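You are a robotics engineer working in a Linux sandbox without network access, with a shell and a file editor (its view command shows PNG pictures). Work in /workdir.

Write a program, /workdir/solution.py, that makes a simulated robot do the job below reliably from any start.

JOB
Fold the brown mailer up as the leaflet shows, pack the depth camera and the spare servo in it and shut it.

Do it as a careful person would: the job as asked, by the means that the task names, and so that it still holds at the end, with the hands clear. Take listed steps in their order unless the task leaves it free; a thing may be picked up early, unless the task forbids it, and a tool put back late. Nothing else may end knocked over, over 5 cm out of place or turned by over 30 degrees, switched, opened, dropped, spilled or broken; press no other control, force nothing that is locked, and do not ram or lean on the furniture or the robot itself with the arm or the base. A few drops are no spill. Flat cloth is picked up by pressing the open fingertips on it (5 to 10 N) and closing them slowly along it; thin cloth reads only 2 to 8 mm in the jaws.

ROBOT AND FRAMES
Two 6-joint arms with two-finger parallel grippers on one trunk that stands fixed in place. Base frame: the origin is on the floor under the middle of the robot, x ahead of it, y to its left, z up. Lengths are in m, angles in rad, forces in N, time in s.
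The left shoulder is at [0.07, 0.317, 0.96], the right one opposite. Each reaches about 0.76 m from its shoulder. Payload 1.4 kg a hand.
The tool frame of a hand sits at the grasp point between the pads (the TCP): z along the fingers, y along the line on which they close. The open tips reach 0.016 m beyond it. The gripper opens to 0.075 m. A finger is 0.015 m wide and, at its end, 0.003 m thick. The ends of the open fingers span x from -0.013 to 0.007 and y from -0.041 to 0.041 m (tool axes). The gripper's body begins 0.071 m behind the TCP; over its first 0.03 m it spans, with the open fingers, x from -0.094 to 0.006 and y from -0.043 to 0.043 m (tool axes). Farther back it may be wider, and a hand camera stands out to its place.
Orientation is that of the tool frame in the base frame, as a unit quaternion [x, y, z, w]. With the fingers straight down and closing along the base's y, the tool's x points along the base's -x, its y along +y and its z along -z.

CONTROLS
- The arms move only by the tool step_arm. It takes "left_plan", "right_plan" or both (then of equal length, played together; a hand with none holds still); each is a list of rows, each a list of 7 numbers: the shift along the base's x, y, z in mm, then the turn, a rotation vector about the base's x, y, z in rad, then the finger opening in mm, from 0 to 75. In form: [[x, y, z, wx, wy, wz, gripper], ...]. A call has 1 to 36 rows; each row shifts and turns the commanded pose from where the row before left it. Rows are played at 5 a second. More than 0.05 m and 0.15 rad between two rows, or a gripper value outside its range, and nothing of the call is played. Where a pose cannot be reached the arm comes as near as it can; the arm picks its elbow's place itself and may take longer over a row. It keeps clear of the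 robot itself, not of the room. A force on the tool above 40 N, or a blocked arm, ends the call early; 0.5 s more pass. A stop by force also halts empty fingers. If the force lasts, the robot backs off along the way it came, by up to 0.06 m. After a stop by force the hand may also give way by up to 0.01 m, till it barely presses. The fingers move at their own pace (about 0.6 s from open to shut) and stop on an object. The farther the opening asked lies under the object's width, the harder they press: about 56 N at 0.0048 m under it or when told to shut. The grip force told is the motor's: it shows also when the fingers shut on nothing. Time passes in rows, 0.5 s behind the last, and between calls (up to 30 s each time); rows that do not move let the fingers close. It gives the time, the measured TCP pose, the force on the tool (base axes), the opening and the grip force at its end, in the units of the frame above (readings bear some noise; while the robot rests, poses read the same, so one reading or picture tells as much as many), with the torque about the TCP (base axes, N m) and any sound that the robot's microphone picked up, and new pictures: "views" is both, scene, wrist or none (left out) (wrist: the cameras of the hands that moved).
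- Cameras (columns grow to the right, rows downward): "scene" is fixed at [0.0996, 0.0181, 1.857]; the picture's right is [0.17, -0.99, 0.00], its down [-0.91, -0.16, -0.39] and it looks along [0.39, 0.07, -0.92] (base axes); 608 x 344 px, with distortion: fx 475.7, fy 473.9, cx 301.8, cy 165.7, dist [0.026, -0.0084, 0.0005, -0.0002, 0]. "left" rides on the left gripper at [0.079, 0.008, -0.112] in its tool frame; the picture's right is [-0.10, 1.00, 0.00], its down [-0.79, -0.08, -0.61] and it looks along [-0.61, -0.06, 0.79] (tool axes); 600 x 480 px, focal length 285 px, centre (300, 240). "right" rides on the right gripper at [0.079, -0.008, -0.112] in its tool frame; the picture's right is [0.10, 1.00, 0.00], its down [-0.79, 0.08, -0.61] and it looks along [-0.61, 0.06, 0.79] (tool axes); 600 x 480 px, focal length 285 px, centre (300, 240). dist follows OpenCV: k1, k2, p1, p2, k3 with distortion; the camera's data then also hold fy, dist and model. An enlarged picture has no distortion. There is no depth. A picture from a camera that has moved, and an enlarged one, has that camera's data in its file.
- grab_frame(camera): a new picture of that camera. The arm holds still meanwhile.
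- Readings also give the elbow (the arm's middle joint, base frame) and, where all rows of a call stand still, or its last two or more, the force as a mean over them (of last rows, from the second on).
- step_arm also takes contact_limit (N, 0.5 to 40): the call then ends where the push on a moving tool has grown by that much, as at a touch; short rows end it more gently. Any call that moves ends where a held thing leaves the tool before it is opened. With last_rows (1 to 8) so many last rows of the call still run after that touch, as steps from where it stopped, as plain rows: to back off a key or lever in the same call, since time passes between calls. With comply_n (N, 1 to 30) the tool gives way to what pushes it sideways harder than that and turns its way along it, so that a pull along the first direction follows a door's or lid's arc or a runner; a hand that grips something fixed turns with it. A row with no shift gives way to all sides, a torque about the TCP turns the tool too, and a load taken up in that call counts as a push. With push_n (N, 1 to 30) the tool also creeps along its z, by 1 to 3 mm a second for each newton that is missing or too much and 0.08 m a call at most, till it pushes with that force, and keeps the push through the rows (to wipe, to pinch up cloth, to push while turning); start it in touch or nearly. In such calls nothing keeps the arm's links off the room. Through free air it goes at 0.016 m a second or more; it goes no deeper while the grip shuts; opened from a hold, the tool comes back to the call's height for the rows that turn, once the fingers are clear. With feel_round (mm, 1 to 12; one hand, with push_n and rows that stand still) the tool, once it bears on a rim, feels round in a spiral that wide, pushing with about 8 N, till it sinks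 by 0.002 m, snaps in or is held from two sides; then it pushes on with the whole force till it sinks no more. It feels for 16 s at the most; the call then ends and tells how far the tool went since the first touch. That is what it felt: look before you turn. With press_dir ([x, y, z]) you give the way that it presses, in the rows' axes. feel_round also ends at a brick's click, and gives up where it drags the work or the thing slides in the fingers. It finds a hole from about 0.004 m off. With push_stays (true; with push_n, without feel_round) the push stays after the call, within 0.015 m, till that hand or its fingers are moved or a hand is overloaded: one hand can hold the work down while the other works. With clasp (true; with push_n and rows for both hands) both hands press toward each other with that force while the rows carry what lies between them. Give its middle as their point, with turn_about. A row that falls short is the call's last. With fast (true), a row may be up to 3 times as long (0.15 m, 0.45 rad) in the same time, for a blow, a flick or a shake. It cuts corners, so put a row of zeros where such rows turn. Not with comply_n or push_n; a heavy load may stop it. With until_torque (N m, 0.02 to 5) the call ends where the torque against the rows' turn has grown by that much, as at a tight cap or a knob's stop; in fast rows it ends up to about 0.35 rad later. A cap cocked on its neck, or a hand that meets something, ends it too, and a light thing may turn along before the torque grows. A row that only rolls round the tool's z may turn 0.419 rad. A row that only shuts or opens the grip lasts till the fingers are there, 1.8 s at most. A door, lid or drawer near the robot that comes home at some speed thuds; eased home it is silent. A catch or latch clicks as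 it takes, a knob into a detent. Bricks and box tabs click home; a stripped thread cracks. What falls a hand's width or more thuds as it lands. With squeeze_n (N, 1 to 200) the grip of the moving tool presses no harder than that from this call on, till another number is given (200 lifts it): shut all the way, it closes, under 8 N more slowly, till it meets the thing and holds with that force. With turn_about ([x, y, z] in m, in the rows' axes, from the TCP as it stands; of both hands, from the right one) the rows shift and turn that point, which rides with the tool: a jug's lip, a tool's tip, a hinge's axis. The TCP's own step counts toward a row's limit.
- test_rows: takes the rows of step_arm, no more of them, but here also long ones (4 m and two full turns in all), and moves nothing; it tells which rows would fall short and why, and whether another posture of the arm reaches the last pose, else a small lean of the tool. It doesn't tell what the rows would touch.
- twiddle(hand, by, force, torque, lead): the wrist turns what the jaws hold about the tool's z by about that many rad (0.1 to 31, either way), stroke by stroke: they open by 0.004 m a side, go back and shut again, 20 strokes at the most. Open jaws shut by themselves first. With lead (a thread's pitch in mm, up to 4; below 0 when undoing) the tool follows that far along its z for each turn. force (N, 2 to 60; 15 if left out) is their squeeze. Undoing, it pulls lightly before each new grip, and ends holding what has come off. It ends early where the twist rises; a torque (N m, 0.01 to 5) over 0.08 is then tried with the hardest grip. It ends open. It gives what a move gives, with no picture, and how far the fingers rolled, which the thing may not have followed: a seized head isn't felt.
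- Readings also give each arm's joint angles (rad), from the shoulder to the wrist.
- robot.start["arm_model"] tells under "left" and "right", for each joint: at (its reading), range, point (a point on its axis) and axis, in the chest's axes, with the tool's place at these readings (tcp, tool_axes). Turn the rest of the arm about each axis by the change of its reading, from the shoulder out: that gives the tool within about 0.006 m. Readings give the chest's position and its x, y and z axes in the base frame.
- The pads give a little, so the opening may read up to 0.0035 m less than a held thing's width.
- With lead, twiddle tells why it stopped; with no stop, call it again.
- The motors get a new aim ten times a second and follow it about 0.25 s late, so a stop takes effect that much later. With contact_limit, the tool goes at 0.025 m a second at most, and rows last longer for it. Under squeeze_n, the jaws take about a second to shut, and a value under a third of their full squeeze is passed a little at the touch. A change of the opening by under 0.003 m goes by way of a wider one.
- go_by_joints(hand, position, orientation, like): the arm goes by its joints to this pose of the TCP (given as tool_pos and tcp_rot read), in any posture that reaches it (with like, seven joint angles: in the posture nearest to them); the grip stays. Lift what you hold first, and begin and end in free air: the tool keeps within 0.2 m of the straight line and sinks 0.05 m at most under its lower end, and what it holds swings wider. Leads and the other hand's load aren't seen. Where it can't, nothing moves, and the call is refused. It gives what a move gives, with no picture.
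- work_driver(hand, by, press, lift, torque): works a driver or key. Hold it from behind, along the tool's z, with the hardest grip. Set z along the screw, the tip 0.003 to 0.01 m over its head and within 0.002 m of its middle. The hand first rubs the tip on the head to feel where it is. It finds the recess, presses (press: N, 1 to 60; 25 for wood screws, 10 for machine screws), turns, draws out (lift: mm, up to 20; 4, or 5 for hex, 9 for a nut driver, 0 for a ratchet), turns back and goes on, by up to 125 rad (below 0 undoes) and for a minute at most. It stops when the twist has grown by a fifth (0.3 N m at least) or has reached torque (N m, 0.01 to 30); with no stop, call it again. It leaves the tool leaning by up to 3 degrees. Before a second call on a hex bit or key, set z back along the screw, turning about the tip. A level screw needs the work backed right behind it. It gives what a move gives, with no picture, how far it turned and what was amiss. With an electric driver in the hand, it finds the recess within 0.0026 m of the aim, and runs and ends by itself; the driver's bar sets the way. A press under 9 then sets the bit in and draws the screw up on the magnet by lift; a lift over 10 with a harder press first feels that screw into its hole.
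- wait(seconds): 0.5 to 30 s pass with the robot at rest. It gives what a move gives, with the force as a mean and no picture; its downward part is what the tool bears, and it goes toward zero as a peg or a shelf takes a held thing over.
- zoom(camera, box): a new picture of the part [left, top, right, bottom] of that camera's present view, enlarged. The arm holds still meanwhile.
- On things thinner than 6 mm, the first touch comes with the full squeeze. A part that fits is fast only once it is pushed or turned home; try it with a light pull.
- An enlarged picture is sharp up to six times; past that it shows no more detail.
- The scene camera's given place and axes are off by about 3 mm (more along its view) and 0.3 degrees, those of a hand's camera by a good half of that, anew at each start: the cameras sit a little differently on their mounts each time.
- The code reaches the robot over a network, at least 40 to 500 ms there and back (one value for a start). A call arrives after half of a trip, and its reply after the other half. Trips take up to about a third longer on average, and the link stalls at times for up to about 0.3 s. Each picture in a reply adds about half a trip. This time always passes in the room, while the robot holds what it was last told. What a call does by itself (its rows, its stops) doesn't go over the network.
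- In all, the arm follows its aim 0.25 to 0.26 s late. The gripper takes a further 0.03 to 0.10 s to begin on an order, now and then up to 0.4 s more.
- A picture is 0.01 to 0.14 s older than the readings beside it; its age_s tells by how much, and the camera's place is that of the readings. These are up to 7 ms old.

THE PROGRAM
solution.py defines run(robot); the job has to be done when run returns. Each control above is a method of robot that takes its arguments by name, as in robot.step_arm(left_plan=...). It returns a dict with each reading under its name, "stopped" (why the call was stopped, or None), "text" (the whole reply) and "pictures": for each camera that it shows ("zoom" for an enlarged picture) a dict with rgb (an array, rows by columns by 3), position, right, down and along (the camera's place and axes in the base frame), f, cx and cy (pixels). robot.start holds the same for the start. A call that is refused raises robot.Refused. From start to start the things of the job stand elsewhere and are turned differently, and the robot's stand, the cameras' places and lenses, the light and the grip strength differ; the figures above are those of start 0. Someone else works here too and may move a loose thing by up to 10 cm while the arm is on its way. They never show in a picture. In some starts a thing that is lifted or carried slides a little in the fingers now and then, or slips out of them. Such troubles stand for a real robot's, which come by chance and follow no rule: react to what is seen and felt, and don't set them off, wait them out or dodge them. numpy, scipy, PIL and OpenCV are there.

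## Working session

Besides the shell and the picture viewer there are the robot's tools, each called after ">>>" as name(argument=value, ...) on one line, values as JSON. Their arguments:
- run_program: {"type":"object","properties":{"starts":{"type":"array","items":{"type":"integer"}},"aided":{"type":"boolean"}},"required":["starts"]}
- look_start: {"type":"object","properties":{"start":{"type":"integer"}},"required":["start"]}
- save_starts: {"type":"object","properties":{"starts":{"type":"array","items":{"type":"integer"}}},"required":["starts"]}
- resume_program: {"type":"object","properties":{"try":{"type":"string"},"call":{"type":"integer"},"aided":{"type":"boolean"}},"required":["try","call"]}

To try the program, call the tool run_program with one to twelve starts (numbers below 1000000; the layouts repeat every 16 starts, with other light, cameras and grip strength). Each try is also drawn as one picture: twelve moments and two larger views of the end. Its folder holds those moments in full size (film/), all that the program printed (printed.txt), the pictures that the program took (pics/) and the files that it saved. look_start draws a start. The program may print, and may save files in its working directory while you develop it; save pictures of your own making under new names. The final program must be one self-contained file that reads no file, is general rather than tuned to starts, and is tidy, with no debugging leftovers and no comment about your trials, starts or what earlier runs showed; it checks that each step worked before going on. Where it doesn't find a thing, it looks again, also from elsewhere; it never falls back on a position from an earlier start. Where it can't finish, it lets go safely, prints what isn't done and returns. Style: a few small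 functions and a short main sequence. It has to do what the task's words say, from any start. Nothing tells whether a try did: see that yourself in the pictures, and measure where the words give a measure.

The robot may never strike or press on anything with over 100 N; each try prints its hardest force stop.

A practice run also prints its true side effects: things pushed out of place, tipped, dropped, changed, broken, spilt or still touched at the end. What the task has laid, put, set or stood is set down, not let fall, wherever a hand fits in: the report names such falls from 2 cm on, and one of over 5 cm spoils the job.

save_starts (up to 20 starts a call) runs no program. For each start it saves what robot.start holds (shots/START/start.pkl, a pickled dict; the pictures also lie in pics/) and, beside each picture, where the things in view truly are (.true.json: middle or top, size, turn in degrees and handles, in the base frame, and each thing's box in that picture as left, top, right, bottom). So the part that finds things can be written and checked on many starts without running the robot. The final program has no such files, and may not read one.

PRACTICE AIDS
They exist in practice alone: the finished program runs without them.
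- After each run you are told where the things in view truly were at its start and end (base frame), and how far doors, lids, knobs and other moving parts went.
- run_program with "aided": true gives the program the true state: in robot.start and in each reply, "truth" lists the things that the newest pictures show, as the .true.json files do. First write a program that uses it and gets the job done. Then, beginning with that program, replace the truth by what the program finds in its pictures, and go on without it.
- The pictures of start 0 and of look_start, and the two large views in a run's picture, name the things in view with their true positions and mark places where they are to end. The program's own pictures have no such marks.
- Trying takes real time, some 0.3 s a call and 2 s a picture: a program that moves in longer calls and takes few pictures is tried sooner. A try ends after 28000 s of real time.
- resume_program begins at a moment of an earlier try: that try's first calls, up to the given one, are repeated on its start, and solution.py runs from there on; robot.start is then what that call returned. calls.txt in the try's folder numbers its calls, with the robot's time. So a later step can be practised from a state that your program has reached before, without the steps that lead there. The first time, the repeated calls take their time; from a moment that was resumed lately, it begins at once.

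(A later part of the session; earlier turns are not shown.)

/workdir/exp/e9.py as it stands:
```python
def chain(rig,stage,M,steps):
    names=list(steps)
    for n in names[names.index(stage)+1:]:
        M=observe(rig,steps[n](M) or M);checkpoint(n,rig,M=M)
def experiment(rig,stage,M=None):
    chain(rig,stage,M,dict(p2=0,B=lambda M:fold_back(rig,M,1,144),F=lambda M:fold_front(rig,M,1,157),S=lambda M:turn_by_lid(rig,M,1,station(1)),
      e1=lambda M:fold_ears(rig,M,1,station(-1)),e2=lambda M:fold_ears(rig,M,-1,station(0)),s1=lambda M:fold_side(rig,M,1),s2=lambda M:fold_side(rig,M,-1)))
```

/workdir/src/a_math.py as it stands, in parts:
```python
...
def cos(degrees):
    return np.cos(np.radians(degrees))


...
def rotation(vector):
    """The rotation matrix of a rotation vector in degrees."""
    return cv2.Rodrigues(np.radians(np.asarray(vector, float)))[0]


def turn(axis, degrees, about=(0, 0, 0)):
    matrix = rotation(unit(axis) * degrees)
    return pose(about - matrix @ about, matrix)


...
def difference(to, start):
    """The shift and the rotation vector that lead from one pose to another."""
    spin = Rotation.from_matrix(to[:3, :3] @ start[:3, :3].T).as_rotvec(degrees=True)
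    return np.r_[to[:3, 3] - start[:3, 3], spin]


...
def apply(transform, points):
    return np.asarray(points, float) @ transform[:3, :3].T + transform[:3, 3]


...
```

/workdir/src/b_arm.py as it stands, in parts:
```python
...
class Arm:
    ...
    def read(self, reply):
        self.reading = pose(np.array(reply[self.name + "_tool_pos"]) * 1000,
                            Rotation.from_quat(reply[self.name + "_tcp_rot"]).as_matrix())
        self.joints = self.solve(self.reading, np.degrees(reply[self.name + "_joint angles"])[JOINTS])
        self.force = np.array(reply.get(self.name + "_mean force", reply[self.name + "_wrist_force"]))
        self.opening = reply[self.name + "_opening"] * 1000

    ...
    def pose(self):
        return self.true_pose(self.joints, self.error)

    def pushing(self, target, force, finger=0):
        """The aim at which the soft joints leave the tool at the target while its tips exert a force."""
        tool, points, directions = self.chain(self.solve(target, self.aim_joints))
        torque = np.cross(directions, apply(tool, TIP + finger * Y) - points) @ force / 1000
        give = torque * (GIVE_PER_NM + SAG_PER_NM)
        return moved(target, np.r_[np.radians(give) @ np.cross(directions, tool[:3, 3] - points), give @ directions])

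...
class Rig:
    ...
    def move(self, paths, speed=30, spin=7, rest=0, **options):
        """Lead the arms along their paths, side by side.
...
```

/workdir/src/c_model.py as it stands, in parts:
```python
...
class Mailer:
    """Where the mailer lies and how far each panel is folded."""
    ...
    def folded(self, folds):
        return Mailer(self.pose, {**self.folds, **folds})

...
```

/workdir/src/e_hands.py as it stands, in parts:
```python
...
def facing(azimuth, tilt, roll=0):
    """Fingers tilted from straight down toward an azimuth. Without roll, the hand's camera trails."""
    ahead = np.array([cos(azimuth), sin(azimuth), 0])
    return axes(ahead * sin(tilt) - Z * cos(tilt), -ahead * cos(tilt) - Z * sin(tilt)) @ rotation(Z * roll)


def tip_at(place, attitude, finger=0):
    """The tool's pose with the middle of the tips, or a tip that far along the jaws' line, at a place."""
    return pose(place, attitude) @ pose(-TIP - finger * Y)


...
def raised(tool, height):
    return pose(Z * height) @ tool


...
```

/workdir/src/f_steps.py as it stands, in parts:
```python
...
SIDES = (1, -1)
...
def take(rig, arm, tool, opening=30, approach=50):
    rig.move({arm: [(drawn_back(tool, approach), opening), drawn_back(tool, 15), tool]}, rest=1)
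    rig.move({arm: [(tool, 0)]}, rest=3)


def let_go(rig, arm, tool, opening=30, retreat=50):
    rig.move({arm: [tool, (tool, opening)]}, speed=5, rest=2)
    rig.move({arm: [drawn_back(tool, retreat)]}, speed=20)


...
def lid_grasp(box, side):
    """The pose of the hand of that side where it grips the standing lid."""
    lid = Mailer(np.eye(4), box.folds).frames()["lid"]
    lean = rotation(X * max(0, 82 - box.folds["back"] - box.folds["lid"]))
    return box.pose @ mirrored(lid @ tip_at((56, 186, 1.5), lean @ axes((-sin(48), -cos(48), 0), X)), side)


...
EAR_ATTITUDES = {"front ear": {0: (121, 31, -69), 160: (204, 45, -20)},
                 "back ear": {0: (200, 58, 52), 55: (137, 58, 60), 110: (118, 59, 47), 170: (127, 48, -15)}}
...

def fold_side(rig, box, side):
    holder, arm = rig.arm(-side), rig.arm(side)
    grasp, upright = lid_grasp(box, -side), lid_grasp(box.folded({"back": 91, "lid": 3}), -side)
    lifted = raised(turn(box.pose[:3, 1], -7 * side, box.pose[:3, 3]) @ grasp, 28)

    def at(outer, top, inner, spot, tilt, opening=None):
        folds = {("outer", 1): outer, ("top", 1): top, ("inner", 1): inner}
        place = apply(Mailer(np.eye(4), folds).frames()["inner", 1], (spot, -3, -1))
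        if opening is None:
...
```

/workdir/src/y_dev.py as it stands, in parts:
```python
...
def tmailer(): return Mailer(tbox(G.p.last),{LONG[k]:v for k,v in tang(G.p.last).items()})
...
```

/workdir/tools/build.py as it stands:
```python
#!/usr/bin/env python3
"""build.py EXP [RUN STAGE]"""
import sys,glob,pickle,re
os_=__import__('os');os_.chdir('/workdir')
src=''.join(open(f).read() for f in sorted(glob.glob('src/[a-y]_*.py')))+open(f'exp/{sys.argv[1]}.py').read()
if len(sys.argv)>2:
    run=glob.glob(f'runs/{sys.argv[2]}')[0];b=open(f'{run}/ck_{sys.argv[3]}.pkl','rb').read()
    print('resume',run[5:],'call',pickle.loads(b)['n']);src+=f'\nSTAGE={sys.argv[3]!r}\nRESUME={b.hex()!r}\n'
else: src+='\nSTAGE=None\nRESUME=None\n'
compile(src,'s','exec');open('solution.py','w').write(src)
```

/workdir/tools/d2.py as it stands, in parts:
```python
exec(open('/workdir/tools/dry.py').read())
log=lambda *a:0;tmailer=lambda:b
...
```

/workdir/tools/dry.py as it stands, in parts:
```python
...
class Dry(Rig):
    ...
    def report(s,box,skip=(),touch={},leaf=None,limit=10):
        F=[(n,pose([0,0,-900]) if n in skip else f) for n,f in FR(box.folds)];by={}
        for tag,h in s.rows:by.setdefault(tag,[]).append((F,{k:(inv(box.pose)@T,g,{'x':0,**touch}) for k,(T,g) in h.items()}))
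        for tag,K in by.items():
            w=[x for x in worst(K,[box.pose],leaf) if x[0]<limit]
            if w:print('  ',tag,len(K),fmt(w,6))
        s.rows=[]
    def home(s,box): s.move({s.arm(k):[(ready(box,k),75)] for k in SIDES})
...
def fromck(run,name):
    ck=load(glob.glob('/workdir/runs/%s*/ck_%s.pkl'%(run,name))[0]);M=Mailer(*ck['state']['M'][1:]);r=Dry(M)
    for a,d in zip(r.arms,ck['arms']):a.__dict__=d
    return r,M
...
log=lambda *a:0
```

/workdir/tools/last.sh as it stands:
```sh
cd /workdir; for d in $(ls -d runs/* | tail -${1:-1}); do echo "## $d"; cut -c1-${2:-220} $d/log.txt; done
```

>>> resume_program(try="038_start11", call=209, aided=true)

```text
start 11: the program ran to its end; ended at 466 s after 13 calls; force stops 1, the hardest at 42 N; side effects: mailer lid is still touched; mailer flap is still touched; mailer left dust is still touched; mailer right side is still touched; mailer right inner is still touched; picture: runs/039_start11/film.png
truly, at the start (base frame, m): brown mailer middle [0.416, -0.017, 0.741], turned -96.0 degrees; depth camera middle [0.358, -0.314, 0.749], turned -64.0 degrees; brown mailer inside top [0.42, -0.017, 0.743], turned -96.0 degrees; spare servo middle [0.383, 0.296, 0.75], turned 124.0 degrees; brown mailer left front ear middle [0.347, 0.094, 0.741], turned to -0.0 degrees (shut 90.0, open 0.0); brown mailer left outer wall middle [0.429, 0.097, 0.741], turned to -0.0 degrees (shut 90.0, open 0.0); brown mailer front wall middle [0.335, -0.008, 0.741], turned to 0.0 degrees (shut 90.0, open 0.0); brown mailer left wall top middle [0.432, 0.13, 0.741], turned to -0.0 degrees (shut 90.0, open 0.0); brown mailer left inner wall middle [0.436, 0.163, 0.741], turned to -0.0 degrees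 (shut 90.0, open 0.0); brown mailer right front ear middle [0.325, -0.11, 0.741], turned to -0.0 degrees (shut 90.0, open 0.0); brown mailer left back ear middle [0.508, 0.076, 0.741], turned to 0.0 degrees (shut 90.0, open 0.0); brown mailer right outer wall middle [0.404, -0.13, 0.741], turned to -0.0 degrees (shut 90.0, open 0.0); brown mailer right wall top middle [0.4, -0.164, 0.741], turned to -0.0 degrees (shut 90.0, open 0.0); brown mailer back wall middle [0.498, -0.026, 0.741], turned to -0.0 degrees (shut 90.0, open 0.0); brown mailer right inner wall middle [0.397, -0.196, 0.741], turned to -0.0 degrees (shut 90.0, open 0.0); brown mailer right back ear middle [0.485, -0.127, 0.741], turned to 0.0 degrees (shut 90.0, open 0.0)
truly, at the end (base frame, m): brown mailer middle [0.431, 0.025, 0.742], turned -91.0 degrees; depth camera middle [0.358, -0.314, 0.749], turned -64.0 degrees; spare servo middle [0.393, 0.273, 0.75], turned 124.0 degrees; brown mailer right wall top middle [0.428, -0.059, 0.806], turned to -2.8 degrees (shut 90.0, open 0.0); brown mailer right front ear middle [0.397, -0.052, 0.773], turned to 95.3 degrees (shut 90.0, open 0.0); brown mailer left lid wing middle [0.475, 0.118, 0.853], turned to 3.2 degrees (shut 90.0, open 0.0); brown mailer right outer wall middle [0.429, -0.058, 0.773], turned to 89.4 degrees (shut 90.0, open 0.0); brown mailer right inner wall middle [0.428, -0.063, 0.839], turned to -3.2 degrees (shut 90.0, open 0.0); brown mailer right back ear middle [0.458, -0.053, 0.771], turned to 96.9 degrees (shut 90.0, open 0.0); brown mailer lid middle [0.474, 0.024, 0.853], turned to 9.9 degrees (shut 90.0, open 0.0); brown mailer tuck flap middle [0.459, 0.023, 0.928], turned to 3.2 degrees (shut 90.0, open 0.0);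 brown mailer right lid wing middle [0.479, -0.07, 0.854], turned to -19.4 degrees (shut 90.0, open 0.0); brown mailer front wall middle [0.376, 0.027, 0.772], turned to 84.9 degrees (shut 90.0, open 0.0); brown mailer left back ear middle [0.462, 0.103, 0.772], turned to 94.6 degrees (shut 90.0, open 0.0); brown mailer left front ear middle [0.401, 0.103, 0.774], turned to 96.3 degrees (shut 90.0, open 0.0); brown mailer back wall middle [0.482, 0.024, 0.773], turned to 89.6 degrees (shut 90.0, open 0.0)
truly, parts that move: brown mailer left front ear turns from 90 (shut) to 0 (open) degrees: -0 at the start, -64 to 166.4 on the way, 96.3 at the end; brown mailer left outer wall turns from 90 (shut) to 0 (open) degrees: -0 at the start, -0 to 2.8 on the way, 1.2 at the end; brown mailer front wall turns from 90 (shut) to 0 (open) degrees: 0 at the start, 0 to 156.8 on the way, 84.9 at the end; brown mailer left wall top turns from 90 (shut) to 0 (open) degrees: -0 at the start, -0.2 to 1.1 on the way, 1.1 at the end; brown mailer left inner wall turns from 90 (shut) to 0 (open) degrees: -0 at the start, -0.1 to -0 on the way, -0.1 at the end; brown mailer right front ear turns from 90 (shut) to 0 (open) degrees: -0 at the start, -64 to 162 on the way, 95.3 at the end; brown mailer left back ear turns from 90 (shut) to 0 (open) degrees: 0 at the start, -26.4 to 161.9 on the way, 94.6 at the end; brown mailer right outer wall turns from 90 (shut) to 0 (open) degrees: -0 at the start, -1.2 to 91.3 on the way, 89.4 at the end
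EXC
```

```bash
cd /workdir && tools/last.sh 1 160 | grep "=\|!!\|^\[\|Error\|Failed\|Refused\| d("
```

```text
210 fold_sid r(232 -7 19) B=71 F=87 LB=95 LF=97 RB=95 RF=95
211 take l(-58 92 130)g49.8 flap=11
212 take l(-58 84 131)g2.3 d(1 5 0) tilt1 flap=4 lid=9
213 fold_sid l(-72 75 143)g2.3 r(236 -24 8) d(-4 14 0) tilt6 B=78 Lo=3 lid=2
214 fold_sid r(200 -26 6) tilt6 F=85
215 fold_sid r(190 -1 31) l(-59 44 136)g2.3 d(6 -20 -1) tilt1 B=92 F=88 Lo=1 Ri=6 Ro=13 Rt=7
216 fold_sid r(109 -1 88)F(19 -5 3) d(-19 7 -5) tilt3 Lw=8 Ri=-12 Ro=78 Rt=-10 Rw=-7 lid=7
[ 8. 16.  0.  0.  0. -6.]
217 fold_sid r(108 -24 62)F(11 -4 5)g55.0 d(0 16 4) B=90 Lw=4 RB=100 RF=99 Ro=91 Rt=-1 Rw=-17 lid=8
218 fold_sid r(106 -25 54)F(12 -6 14)g54.8 F=86 RB=110 RF=106 Rw=-15
219 fold_sid r(99 -24 50)F(18 -7 19)g41.9 RB=115 Ri=-7 Rt=-6 Rw=-14
220 fold_sid r(95 -24 54)F(21 -15 25)g28.3 d(-4 7 0) tilt1 F=85 RB=124 RF=105 Rw=-18
222 !! stopped in row 4 (right hand): the force on the tool passed its limit at 42 N (the readings are from after the stop); the commanded pose is now the measu
    ok=_play(self,rows,options)
    raise Failed(self.reply["stopped"] or "a pose is out of reach")
<run_path>.Failed: stopped in row 4 (right hand): the force on the tool passed its limit at 42 N (the readings are from after the stop); the commanded pose is n
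end t=466
```

```bash
cd /workdir && python3 - <<'EOF'
s=open('src/f_steps.py').read()
s=s[:s.index('def fold_side')]+'''def on_side(box, side, folds, spot, tilt, opening=None):
    """Pose and opening with the inner finger on the inner wall; unless told, the other backs the outer wall."""
    frames = Mailer(np.eye(4), zip((("outer", 1), ("top", 1), ("inner", 1)), folds)).frames()
    place = apply(frames["inner", 1], (spot, -8, -1))
    if opening is None:
        opening = (85.5 - place[0]) / cos(tilt)
    return box.place(tip_at(place, rotation(Y * tilt) @ facing(90, min(42, folds[0] * 0.7)), opening / 2), side), opening


def raise_side(rig, box, side):
    holder, arm, grasp = rig.arm(-side), rig.arm(side), lid_grasp(box, -side)

    def at(fold, spot=195):
        return on_side(box, side, (fold, min(9, fold), min(8, fold)), spot, 57, 0)[0]

    rig.move({arm: [(raised(at(0, 232), 60), 0), raised(at(0, 232), 17)]})
    take(rig, holder, grasp, 50, 70)
    rig.move({holder: [raised(turn(box.pose[:3, 1], -7 * side, box.pose[:3, 3]) @ grasp, 22)],
              arm: [raised(at(0, 232), 7)]}, speed=10, spin=3, rest=1)
    rig.move({arm: [raised(at(0), 7)]}, speed=15)
    rig.move({arm: [at(12)], holder: [raised(grasp, -1)]}, speed=6, spin=2)
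    rig.move({arm: [at(fold) for fold in range(20, 91, 10)]}, speed=12, spin=2, rest=20)
    rig.move({arm: [at(fold) for fold in range(80, 29, -10)] + [at(30, 235), raised(at(30, 235), 50)]}, speed=20, spin=4)
    let_go(rig, holder, grasp, 50, 70)


def roll_side(rig, box, side):
    holder, arm = rig.arm(-side), rig.arm(side)
    upright = lid_grasp(box.folded({"back": 93, "lid": 0}), -side)

    def at(*key):
        return on_side(box, side, *key)

    rig.move({arm: [at((40, 0, 0), 270, 57, 0), at((25, 0, 0), 245, 57, 0), at((25, 0, 0), 205, 57, 0)]})
    take(rig, holder, lid_grasp(box, -side), 50, 70)
    rig.move({holder: [raised(lid_grasp(box, -side), -2), raised(upright, -2)]}, speed=6, spin=2)
    rig.move({arm: [at((fold, 8, 7), 195, 57, 0) for fold in range(40, 91, 10)]}, speed=12, spin=2)
    log(difference(tmailer().pose, box.pose))
    rig.move({arm: [at((90, 28, 12), 185, 45, 0), at((90, 43, 12), 178, 35, 55)]}, speed=8, spin=2)
    for key in (((90, 63, 12), 172, 35, 55), ((90, 88, 12), 170, 35, 42), ((90, 110, 15), 170, 28)):
        rig.move({arm: [at(*key)]}, speed=5, spin=2)
    rig.move({arm: [arm.aim]}, rest=20)
    for key in (((90, 100, 45), 174, 15), ((90, 88, 75), 176, 5), ((90, 90, 90), 178, 0)):
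        rig.move({arm: [at(*key)]}, speed=6, spin=3)
    rig.move({arm: [(arm.aim, 7)]}, rest=5, squeeze_n=15)
    rig.move({arm: [raised(arm.aim, -6)]}, rest=5, squeeze_n=15)
    let_go(rig, arm, raised(arm.aim, 6), 30, 60)
    rig.move({arm: [arm.aim]}, squeeze_n=200)
    let_go(rig, holder, upright, 50, 70)
'''
open('src/f_steps.py','w').write(s)
EOF
sed -i 's/s1=lambda M:fold_side(rig,M,1),s2=lambda M:fold_side(rig,M,-1)/u1=lambda M:raise_side(rig,M,1),u2=lambda M:raise_side(rig,M,-1),s1=lambda M:roll_side(rig,M,1),s2=lambda M:roll_side(rig,M,-1)/' exp/e9.py
cat > /tmp/a.py <<'EOF'
exec(open('/workdir/tools/dry.py').read())
r,b=fromck('038','e2');tmailer=lambda:b;E=[(e,s) for e in EAR_ATTITUDES for s in SIDES];S=[(k,1) for k in('outer','top','inner')]
raise_side(r,b,1);r.report(b,skip=S+[('wing',-1)],touch={'lid':70,'flap':70});b=b.folded({('outer',1):49,('outer',-1):49});r.home(b);r.report(b);print()
roll_side(r,b,1);r.rows=[x for x in r.rows if x[0][:4]!='take'];r.report(b.folded({'back':92,'flap':0}),skip=S+E+[('wing',-1)],touch={'lid':70,'flap':70},limit=15)
EOF
python3 /tmp/a.py; python3 tools/build.py e9 038_start11 e2
```

```text
   roll_side:211 11 Rfront@10=9
   roll_side:212 6 Rfront@0=9
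   roll_side:213 6 Rfront@0=6
   let_go:35 9 Rfront@0=7
   let_go:36 7 Rfront@0=15
resume 038_start11 call 209
```

>>> resume_program(try="038_start11", call=209, aided=true)

```text
start 11: the program ran to its end; ended at 600 s after 83 calls; force stops 0; side effects: none; picture: runs/040_start11/film.png
truly, at the start (base frame, m): brown mailer middle [0.416, -0.017, 0.741], turned -96.0 degrees; depth camera middle [0.358, -0.314, 0.749], turned -64.0 degrees; brown mailer inside top [0.42, -0.017, 0.743], turned -96.0 degrees; spare servo middle [0.383, 0.296, 0.75], turned 124.0 degrees; brown mailer left front ear middle [0.347, 0.094, 0.741], turned to -0.0 degrees (shut 90.0, open 0.0); brown mailer left outer wall middle [0.429, 0.097, 0.741], turned to -0.0 degrees (shut 90.0, open 0.0); brown mailer front wall middle [0.335, -0.008, 0.741], turned to 0.0 degrees (shut 90.0, open 0.0); brown mailer left wall top middle [0.432, 0.13, 0.741], turned to -0.0 degrees (shut 90.0, open 0.0); brown mailer left inner wall middle [0.436, 0.163, 0.741], turned to -0.0 degrees (shut 90.0, open 0.0); brown mailer right front ear middle [0.325, -0.11, 0.741], turned to -0.0 degrees (shut 90.0, open 0.0); brown mailer left back ear middle [0.508, 0.076, 0.741], turned to 0.0 degrees (shut 90.0, open 0.0); brown mailer right outer wall middle [0.404, -0.13, 0.741], turned to -0.0 degrees (shut 90.0, open 0.0); brown mailer right wall top middle [0.4, -0.164, 0.741], turned to -0.0 degrees (shut 90.0, open 0.0); brown mailer back wall middle [0.498, -0.026, 0.741], turned to -0.0 degrees (shut 90.0, open 0.0); brown mailer right inner wall middle [0.397, -0.196, 0.741], turned to -0.0 degrees (shut 90.0, open 0.0); brown mailer right back ear middle [0.485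, -0.127, 0.741], turned to 0.0 degrees (shut 90.0, open 0.0)
truly, at the end (base frame, m): brown mailer middle [0.421, 0.089, 0.741], turned -95.0 degrees; depth camera middle [0.358, -0.314, 0.749], turned -64.0 degrees; brown mailer inside top [0.425, 0.089, 0.743], turned -95.0 degrees; spare servo middle [0.384, 0.237, 0.75], turned 124.0 degrees; brown mailer right inner wall middle [0.41, -0.054, 0.818], turned to 1.3 degrees (shut 90.0, open 0.0); brown mailer right wall top middle [0.411, -0.034, 0.792], turned to 1.3 degrees (shut 90.0, open 0.0); brown mailer right lid wing middle [0.467, -0.009, 0.852], turned to -3.0 degrees (shut 90.0, open 0.0); brown mailer left wall top middle [0.431, 0.209, 0.793], turned to 57.9 degrees (shut 90.0, open 0.0); brown mailer left inner wall middle [0.429, 0.183, 0.813], turned to 34.4 degrees (shut 90.0, open 0.0); brown mailer left lid wing middle [0.481, 0.179, 0.852], turned to 1.0 degrees (shut 90.0, open 0.0); brown mailer right outer wall middle [0.413, -0.013, 0.765], turned to 50.8 degrees (shut 90.0, open 0.0); brown mailer left front ear middle [0.397, 0.172, 0.772], turned to 89.0 degrees (shut 90.0, open 0.0); brown mailer left outer wall middle [0.429, 0.191, 0.766], turned to 51.9 degrees (shut 90.0, open 0.0); brown mailer right front ear middle [0.384, 0.014, 0.772], turned to 94.6 degrees (shut 90.0, open 0.0); brown mailer right back ear middle [0.445, 0.009, 0.772], turned to 94.9 degrees (shut 90.0, open 0.0); brown mailer left back ear middle [0.458, 0.167, 0.772], turned to 89.1 degrees (shut 90.0, open 0.0)
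truly, parts that move: brown mailer left front ear turns from 90 (shut) to 0 (open) degrees: -0 at the start, -0 to 96.6 on the way, 89 at the end; brown mailer left outer wall turns from 90 (shut) to 0 (open) degrees: -0 at the start, -0 to 90.6 on the way, 51.9 at the end; brown mailer front wall turns from 90 (shut) to 0 (open) degrees: 0 at the start, 0 to 86.9 on the way, 86.4 at the end; brown mailer left wall top turns from 90 (shut) to 0 (open) degrees: -0 at the start, -0 to 98.3 on the way, 57.9 at the end; brown mailer left inner wall turns from 90 (shut) to 0 (open) degrees: -0 at the start, -0.1 to 62.8 on the way, 34.4 at the end; brown mailer right front ear turns from 90 (shut) to 0 (open) degrees: -0 at the start, -0 to 123 on the way, 94.6 at the end; brown mailer left back ear turns from 90 (shut) to 0 (open) degrees: 0 at the start, 0 to 95.1 on the way, 89.1 at the end; brown mailer right outer wall turns from 90 (shut) to 0 (open) degrees: -0 at the start, -0 to 92.3 on the way, 50.8 at the end
```

```bash
cd /workdir && tools/last.sh 1 160 | grep "=\|!!\|^\[\|Error\|Failed\|Refused\| d("
```

```text
210 raise_si r(232 -12 19) B=71 F=87 LB=95 LF=97 RB=95 RF=95
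211 take l(-58 92 131)g49.8 flap=11
212 take l(-58 85 132)g2.3 d(1 5 0) tilt2 F=88 flap=3 lid=9
213 raise_si l(-71 75 139)F(1 9 -1)g2.3 r(236 -28 8) d(-4 13 0) tilt6 B=78 F=86 Lo=4 lid=2
215 raise_si r(186 -25 34) l(-60 74 134)F(-2 -8 4)g2.2 d(7 0 -1) tilt3 B=81 F=89 Ri=7 Ro=12 Rt=7
217 raise_si r(68 -26 113) tilt1 B=79 F=87 Ri=8 Ro=91 Rt=10
218 raise_si r(198 -21 145) tilt1 Lo=2 Ri=1 Ro=49 Rt=1
219 let_go l(-61 73 131)g50.2 flap=11 lid=1
   at [415.   2.] -92 flap=11 B=78 F=87 LB=95 LF=96 RB=95 RF=95 Ro=48 Rt=1 Ri=1
225 == CK u1 t=470
228 take r(57 75 137)g2.2 d(-1 2 0) flap=3 lid=4
229 raise_si r(70 73 144)F(-0 8 -1)g2.2 l(-233 -19 11) d(3 3 -1) tilt6 F=84 lid=0
231 raise_si l(-185 -18 31)F(-3 5 -5) r(59 70 138)g2.2 d(-8 2 1) tilt2 B=82 F=87 Li=6 Lo=12 Lt=7
233 raise_si l(-70 -19 109) tilt2 Li=8 Lo=91 Lt=10
234 raise_si l(-197 -14 143) tilt1 Li=1 Lt=1
235 let_go r(60 71 138)F(2 -7 -1)g49.8 Ro=48 flap=10
236 let_go r(114 80 178)g49.8 Lo=48
   at [423.   8.] -92 flap=11 B=81 F=87 LB=95 LF=96 Lo=48 Lt=1 Li=1 RB=95 RF=95 Ro=48 Rt=1 Ri=1
241 == CK u2 t=504
244 take l(-61 71 134)g2.2 tilt1 F=86 flap=3
245 roll_sid l(-60 45 134)g2.2 d(1 -3 0) tilt1 B=92
246 roll_sid r(109 0 93)F(16 -4 0) d(-18 5 -3) tilt7 B=85 F=94 Lw=6 Ri=-12 Ro=78 Rt=-10 Rw=-10 lid=10
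[ 3. 15.  0.  0.  0. -4.]
247 roll_sid r(104 -20 64)F(10 -3 6)g54.5 d(3 12 2) tilt1 B=87 F=86 Lw=4 RB=97 RF=96 Ri=-4 Ro=91 Rt=3 Rw=-7
248 roll_sid r(106 -20 55)F(9 -4 9)g54.5 d(-3 1 1) RB=100 RF=98
249 roll_sid r(98 -19 57)F(17 -11 17)g41.8 d(-3 3 1) RB=128 RF=117 Ri=-7 Rt=6
250 roll_sid r(94 -16 61)F(13 -8 17)g28.7 d(-3 5 0) F=85 RB=145 RF=123 Ro=92 Rt=4 Rw=-12 lid=11
252 roll_sid r(97 -22 44)F(8 -4 5)g24.6 d(5 -6 0) RB=116 RF=102 Ri=-1 Rw=-7 lid=9
253 roll_sid r(99 -21 44)F(10 -4 6)g18.1 d(2 -2 0) tilt1 B=88 RB=112 RF=100 Ri=2 Ro=91 Rt=8
254 roll_sid r(99 -20 40)F(7 -4 6)g10.7 Lw=2 RB=109 RF=99 Ri=4 Rt=10
255 roll_sid r(97 -21 39)F(7 -4 5)g6.6 d(2 -1 0) RB=106 RF=98 Ri=7 lid=8
257 let_go r(111 -20 35)g29.2 d(-3 -2 -1) RB=111 RF=100 Ri=5 Rt=13
258 let_go r(95 -29 80)g29.6 d(9 -25 -1) tilt4 B=83 Lw=4 RB=108 RF=98 Rt=8 lid=10
260 let_go l(-14 38 135)g50.2 d(-51 10 -9) B=86 Lw=1 RB=95 RF=95 Ri=2 Ro=71 Rt=2 flap=12 lid=5
261 let_go l(-52 27 180)g50.2 d(-13 1 -1) Ro=64
262 observe r(309 -36 173) l(-139 -76 169) d(-14 -10 9) B=87 Lo=46
   at [424.  88.] -95 lid=5 flap=12 B=87 F=85 LB=94 LF=96 Lo=46 Lt=1 Li=1 RB=95 RF=95 Ro=48 Rt=1 Ri=1
266 == CK s1 t=553
269 take r(56 51 140)g2.2 d(0 -2 0) Rw=-4 flap=3
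270 roll_sid r(55 48 139)F(-1 5 6)g2.2 lid=7
271 roll_sid l(-75 -10 109) Li=6 Lo=90 Lt=7
[-2.  0.  0.  0.  0.  0.]
272 roll_sid l(-78 -3 78)g55.4 Li=12 Lt=33
273 roll_sid l(-79 -3 65)g55.4 Lt=51
274 roll_sid l(-73 -5 56)g41.8 Li=10 Lt=77
275 roll_sid l(-71 -3 52)g29.2 Li=16 Lt=94
276 roll_sid l(-71 -3 52)g29.2 F=86 LF=95 Li=13 Lt=96
277 !! stopped in row 5 (left hand): the held thing left the tool; the commanded pose is now the measured one
278 play l(-70 -0 48)g25.1 LB=91 LF=91 Li=35 Lo=89 Lt=98
279 roll_sid l(-73 -0 45)g19.2 Li=53
280 roll_sid l(-75 -1 44)F(-4 -7 11)g14.9 LB=89 LF=90 Li=63
282 roll_sid l(-75 -2 43)F(-2 -7 18)g15.2 d(0 5 -1)
283 let_go l(-74 -3 39)g30.4 d(-3 -4 1) Li=52
284 let_go l(-73 -40 83)g30.2 d(-2 -5 0) Li=36 Lo=61 Lt=64
285 roll_sid l(-75 -42 81)g30.2 Lt=66
286 let_go r(58 49 139)g49.8 Lo=59 flap=10 lid=5
288 observe r(229 -38 175) l(-216 -80 170) Li=34 Lo=52 Lt=58 Ro=51
   at [421.  89.] -95 lid=5 flap=12 B=87 F=86 LB=89 LF=89 Lo=52 Lt=58 Li=34 Rw=-3 RB=95 RF=95 Ro=51 Rt=1 Ri=1
292 == CK s2 t=600
end t=600
```

```bash
cd /workdir && python3 - <<'EOF'
s=open('src/f_steps.py').read()
s=s.replace('(spot, -8, -1)','(spot, -5, -1)').replace('min(42, folds[0] * 0.7)','min(36, folds[0] * 0.7)')
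s=s[:s.index('def roll_side')]+'''def roll_side(rig, box, side):
    holder, arm = rig.arm(-side), rig.arm(side)
    slack, upright, eased = [raised(lid_grasp(box.folded({"back": fold, "lid": 0}), -side), -1) for fold in (82, 92, 87)]

    def at(*key):
        return on_side(box, side, *key)

    rig.move({arm: [at((40, 0, 0), 270, 57, 0), at((25, 0, 0), 245, 57, 0), at((25, 0, 0), 205, 57, 0)]})
    take(rig, holder, lid_grasp(box, -side), 50, 70)
    rig.move({holder: [slack]}, speed=6, spin=2)
    rig.move({arm: [at((fold, 8, 7), 195, 57, 0) for fold in range(40, 91, 10)]}, speed=12, spin=2)
    rig.move({arm: [at((90, 28, 12), 185, 45, 0), at((90, 43, 12), 180, 35, 55), at((90, 63, 12), 178, 35, 55)]}, speed=8, spin=2)
    rig.move({holder: [upright]}, speed=6, spin=2)
    log(difference(tmailer().pose, box.pose))
    rig.move({arm: [at((90, 88, 12), 178, 33, 48), at((90, 105, 15), 178, 25)]}, speed=5, spin=2, rest=20)
    rig.move({arm: [at((90, 98, 40), 190, 10), at((90, 95, 55), 194, 0)]}, speed=6, spin=3)
    rig.move({holder: [eased]}, speed=6, spin=2)
    home = at((90, 90, 90), 193, 0)[0]
    rig.move({arm: [(home, 4)]}, speed=3, rest=5)
    rig.move({arm: [home]}, rest=5, squeeze_n=10)
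    for force in (6, 12, 18):
        rig.move({arm: [arm.pushing(home, -force * Z)]}, speed=3, rest=5)
    let_go(rig, arm, home, 30, 70)
    rig.move({arm: [arm.aim]}, squeeze_n=200)
    let_go(rig, holder, eased, 50, 70)
'''
open('src/f_steps.py','w').write(s)
EOF
python3 tools/build.py e9 040_start11 u2
```

```text
resume 040_start11 call 241
```

>>> resume_program(try="040_start11", call=241, aided=true)

```text
start 11: the program ran to its end; ended at 614 s after 50 calls; force stops 0; side effects: none; picture: runs/041_start11/film.png
truly, at the start (base frame, m): brown mailer middle [0.416, -0.017, 0.741], turned -96.0 degrees; depth camera middle [0.358, -0.314, 0.749], turned -64.0 degrees; brown mailer inside top [0.42, -0.017, 0.743], turned -96.0 degrees; spare servo middle [0.383, 0.296, 0.75], turned 124.0 degrees; brown mailer left front ear middle [0.347, 0.094, 0.741], turned to -0.0 degrees (shut 90.0, open 0.0); brown mailer left outer wall middle [0.429, 0.097, 0.741], turned to -0.0 degrees (shut 90.0, open 0.0); brown mailer front wall middle [0.335, -0.008, 0.741], turned to 0.0 degrees (shut 90.0, open 0.0); brown mailer left wall top middle [0.432, 0.13, 0.741], turned to -0.0 degrees (shut 90.0, open 0.0); brown mailer left inner wall middle [0.436, 0.163, 0.741], turned to -0.0 degrees (shut 90.0, open 0.0); brown mailer right front ear middle [0.325, -0.11, 0.741], turned to -0.0 degrees (shut 90.0, open 0.0); brown mailer left back ear middle [0.508, 0.076, 0.741], turned to 0.0 degrees (shut 90.0, open 0.0); brown mailer right outer wall middle [0.404, -0.13, 0.741], turned to -0.0 degrees (shut 90.0, open 0.0); brown mailer right wall top middle [0.4, -0.164, 0.741], turned to -0.0 degrees (shut 90.0, open 0.0); brown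 mailer back wall middle [0.498, -0.026, 0.741], turned to -0.0 degrees (shut 90.0, open 0.0); brown mailer right inner wall middle [0.397, -0.196, 0.741], turned to -0.0 degrees (shut 90.0, open 0.0); brown mailer right back ear middle [0.485, -0.127, 0.741], turned to 0.0 degrees (shut 90.0, open 0.0)
truly, at the end (base frame, m): brown mailer middle [0.408, 0.009, 0.741], turned -93.0 degrees; depth camera middle [0.358, -0.314, 0.749], turned -64.0 degrees; spare servo middle [0.384, 0.237, 0.75], turned 124.0 degrees; brown mailer right wall top middle [0.402, -0.112, 0.792], turned to 56.4 degrees (shut 90.0, open 0.0); brown mailer left wall top middle [0.414, 0.128, 0.793], turned to 57.9 degrees (shut 90.0, open 0.0); brown mailer right lid wing middle [0.465, -0.089, 0.852], turned to -0.2 degrees (shut 90.0, open 0.0); brown mailer left inner wall middle [0.413, 0.1, 0.807], turned to 48.7 degrees (shut 90.0, open 0.0); brown mailer right inner wall middle [0.403, -0.082, 0.803], turned to 57.1 degrees (shut 90.0, open 0.0); brown mailer left lid wing middle [0.475, 0.1, 0.852], turned to 0.5 degrees (shut 90.0, open 0.0); brown mailer right outer wall middle [0.403, -0.094, 0.765], turned to 51.2 degrees (shut 90.0, open 0.0); brown mailer left outer wall middle [0.413, 0.111, 0.766], turned to 51.9 degrees (shut 90.0, open 0.0); brown mailer left front ear middle [0.382, 0.09, 0.772], turned to 89.1 degrees (shut 90.0, open 0.0); brown mailer right front ear middle [0.373, -0.07, 0.772], turned to 89.1 degrees (shut 90.0, open 0.0); brown mailer right back ear middle [0.436, -0.073, 0.773], turned to 88.4 degrees (shut 90.0, open 0.0); brown mailer left back ear middle [0.444, 0.087, 0.773], turned to 88.6 degrees (shut 90.0, open 0.0); brown mailer lid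 middle [0.47, 0.005, 0.852], turned to 1.2 degrees (shut 90.0, open 0.0)
truly, parts that move: brown mailer left front ear turns from 90 (shut) to 0 (open) degrees: -0 at the start, -0 to 99.2 on the way, 89.1 at the end; brown mailer left outer wall turns from 90 (shut) to 0 (open) degrees: -0 at the start, -0 to 90.8 on the way, 51.9 at the end; brown mailer front wall turns from 90 (shut) to 0 (open) degrees: 0 at the start, 0 to 86.9 on the way, 86.8 at the end; brown mailer left wall top turns from 90 (shut) to 0 (open) degrees: -0 at the start, -0 to 98.7 on the way, 57.9 at the end; brown mailer left inner wall turns from 90 (shut) to 0 (open) degrees: -0 at the start, -0.1 to 83.8 on the way, 48.7 at the end; brown mailer right front ear turns from 90 (shut) to 0 (open) degrees: -0 at the start, -0 to 96.5 on the way, 89.1 at the end; brown mailer left back ear turns from 90 (shut) to 0 (open) degrees: 0 at the start, 0 to 94.7 on the way, 88.6 at the end; brown mailer right outer wall turns from 90 (shut) to 0 (open) degrees: -0 at the start, -0 to 90.6 on the way, 51.2 at the end
```

```bash
cd /workdir && tools/last.sh 1 160 | grep -v "take\|snap"
```

```text
## runs/041_start11
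242 roll_sid r(193 -10 55) B=81 F=87 LF=96 Li=1 Lo=48 RB=95 RF=95 Ro=48
245 roll_sid l(-59 71 133)F(0 10 2)g2.2 d(0 -3 0)
246 roll_sid r(73 -6 112) Ri=6 Ro=91 Rt=7
247 roll_sid r(70 -0 68)g55.0 RF=96 Ri=12 Rt=49
248 roll_sid l(-57 46 134)g2.2 B=91 RF=95 Rt=50
[-1.  2.  0.  0.  0. -1.]
249 roll_sid r(66 2 51)g36.7 Ri=9 Rt=94
250 roll_sid r(66 4 34)g35.9 Ri=41 Rt=98
251 roll_sid l(-59 59 135)F(-1 -8 -1)g2.2 B=86 RB=92 RF=91 Ri=48
252 roll_sid r(76 3 31)F(1 -2 12)g14.3 d(-3 2 0) Ri=94 Rt=75
253 roll_sid r(77 3 30)F(1 -3 12)g14.6
254 roll_sid r(77 3 29)F(0 -5 19)g14.6
255 roll_sid r(78 2 24)F(1 -3 17)g14.8 RB=90 Ro=89
256 roll_sid r(78 1 17)F(-1 1 16)g15.2 RF=89 Ri=97
257 let_go r(79 3 21)g29.8 d(4 -7 0) tilt1 B=85 Ri=92
258 let_go r(74 -33 79)g29.6 d(3 -3 0) tilt1 RB=88 Ri=57 Ro=52 Rt=57
259 roll_sid r(76 -35 78)g29.6 tilt1
260 let_go l(-60 63 136)g50.2 B=83 flap=10
261 let_go l(-114 71 178)g50.2
262 observe r(226 -41 173) l(-225 -67 169)g73.1
   at [414.   6.] -93 flap=10 B=83 F=87 LB=95 LF=96 Lo=48 Lt=1 Li=1 RB=88 RF=89 Ro=52 Rt=57 Ri=57
266 == CK s1 t=559
267 roll_sid l(-195 -10 54)
270 roll_sid r(57 70 138)F(2 -7 -0)g2.2 d(-1 4 0) B=81
271 roll_sid l(-74 -12 110) tilt1 Li=6 Lo=91 Lt=7
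272 roll_sid l(-71 -5 67)g55.0 LF=99 Li=12 Lt=50
273 roll_sid r(56 46 139)F(-0 5 6)g2.2 B=91 LF=97 Lt=54
[2. 0. 0. 0. 0. 0.]
274 roll_sid l(-67 -3 48)g36.7 Lt=98
275 roll_sid l(-65 -1 33)g32.8 LF=94 Li=44
276 roll_sid r(57 56 139)g2.2 d(-2 -0 0) B=89 LB=92 lid=-2
277 roll_sid l(-75 -0 30)F(-3 -6 14)g16.6 LB=94 Li=84 Lt=82
278 roll_sid l(-75 -0 30)F(-1 -4 15)g17.0 LF=93
279 roll_sid l(-75 -1 28)F(-0 -6 20)g17.3
280 roll_sid l(-74 -1 22)F(-1 -3 20)g18.5 Lt=83
281 roll_sid l(-74 -2 18)F(-0 -2 20)g19.2 LB=92 LF=92
282 let_go l(-74 -2 23)g30.4 d(-3 -5 0) B=87 LB=89 LF=89 Li=80 Lo=89 lid=0
283 let_go l(-74 -37 78)g30.4 d(0 -5 0) B=84 Li=49 Lo=56 Lt=59 lid=2
284 roll_sid l(-77 -40 77)g30.4 Lo=54 Lt=60
285 let_go r(57 64 139)g49.8 flap=10 lid=1
286 let_go r(111 70 180)g49.8
287 observe r(229 -34 172) l(-221 -60 171) Lo=52 Lt=58
   at [408.   9.] -93 flap=10 B=84 F=87 LB=89 LF=89 Lo=52 Lt=58 Li=49 RB=88 RF=89 Ro=51 Rt=56 Ri=57
291 == CK s2 t=614
end t=614
```

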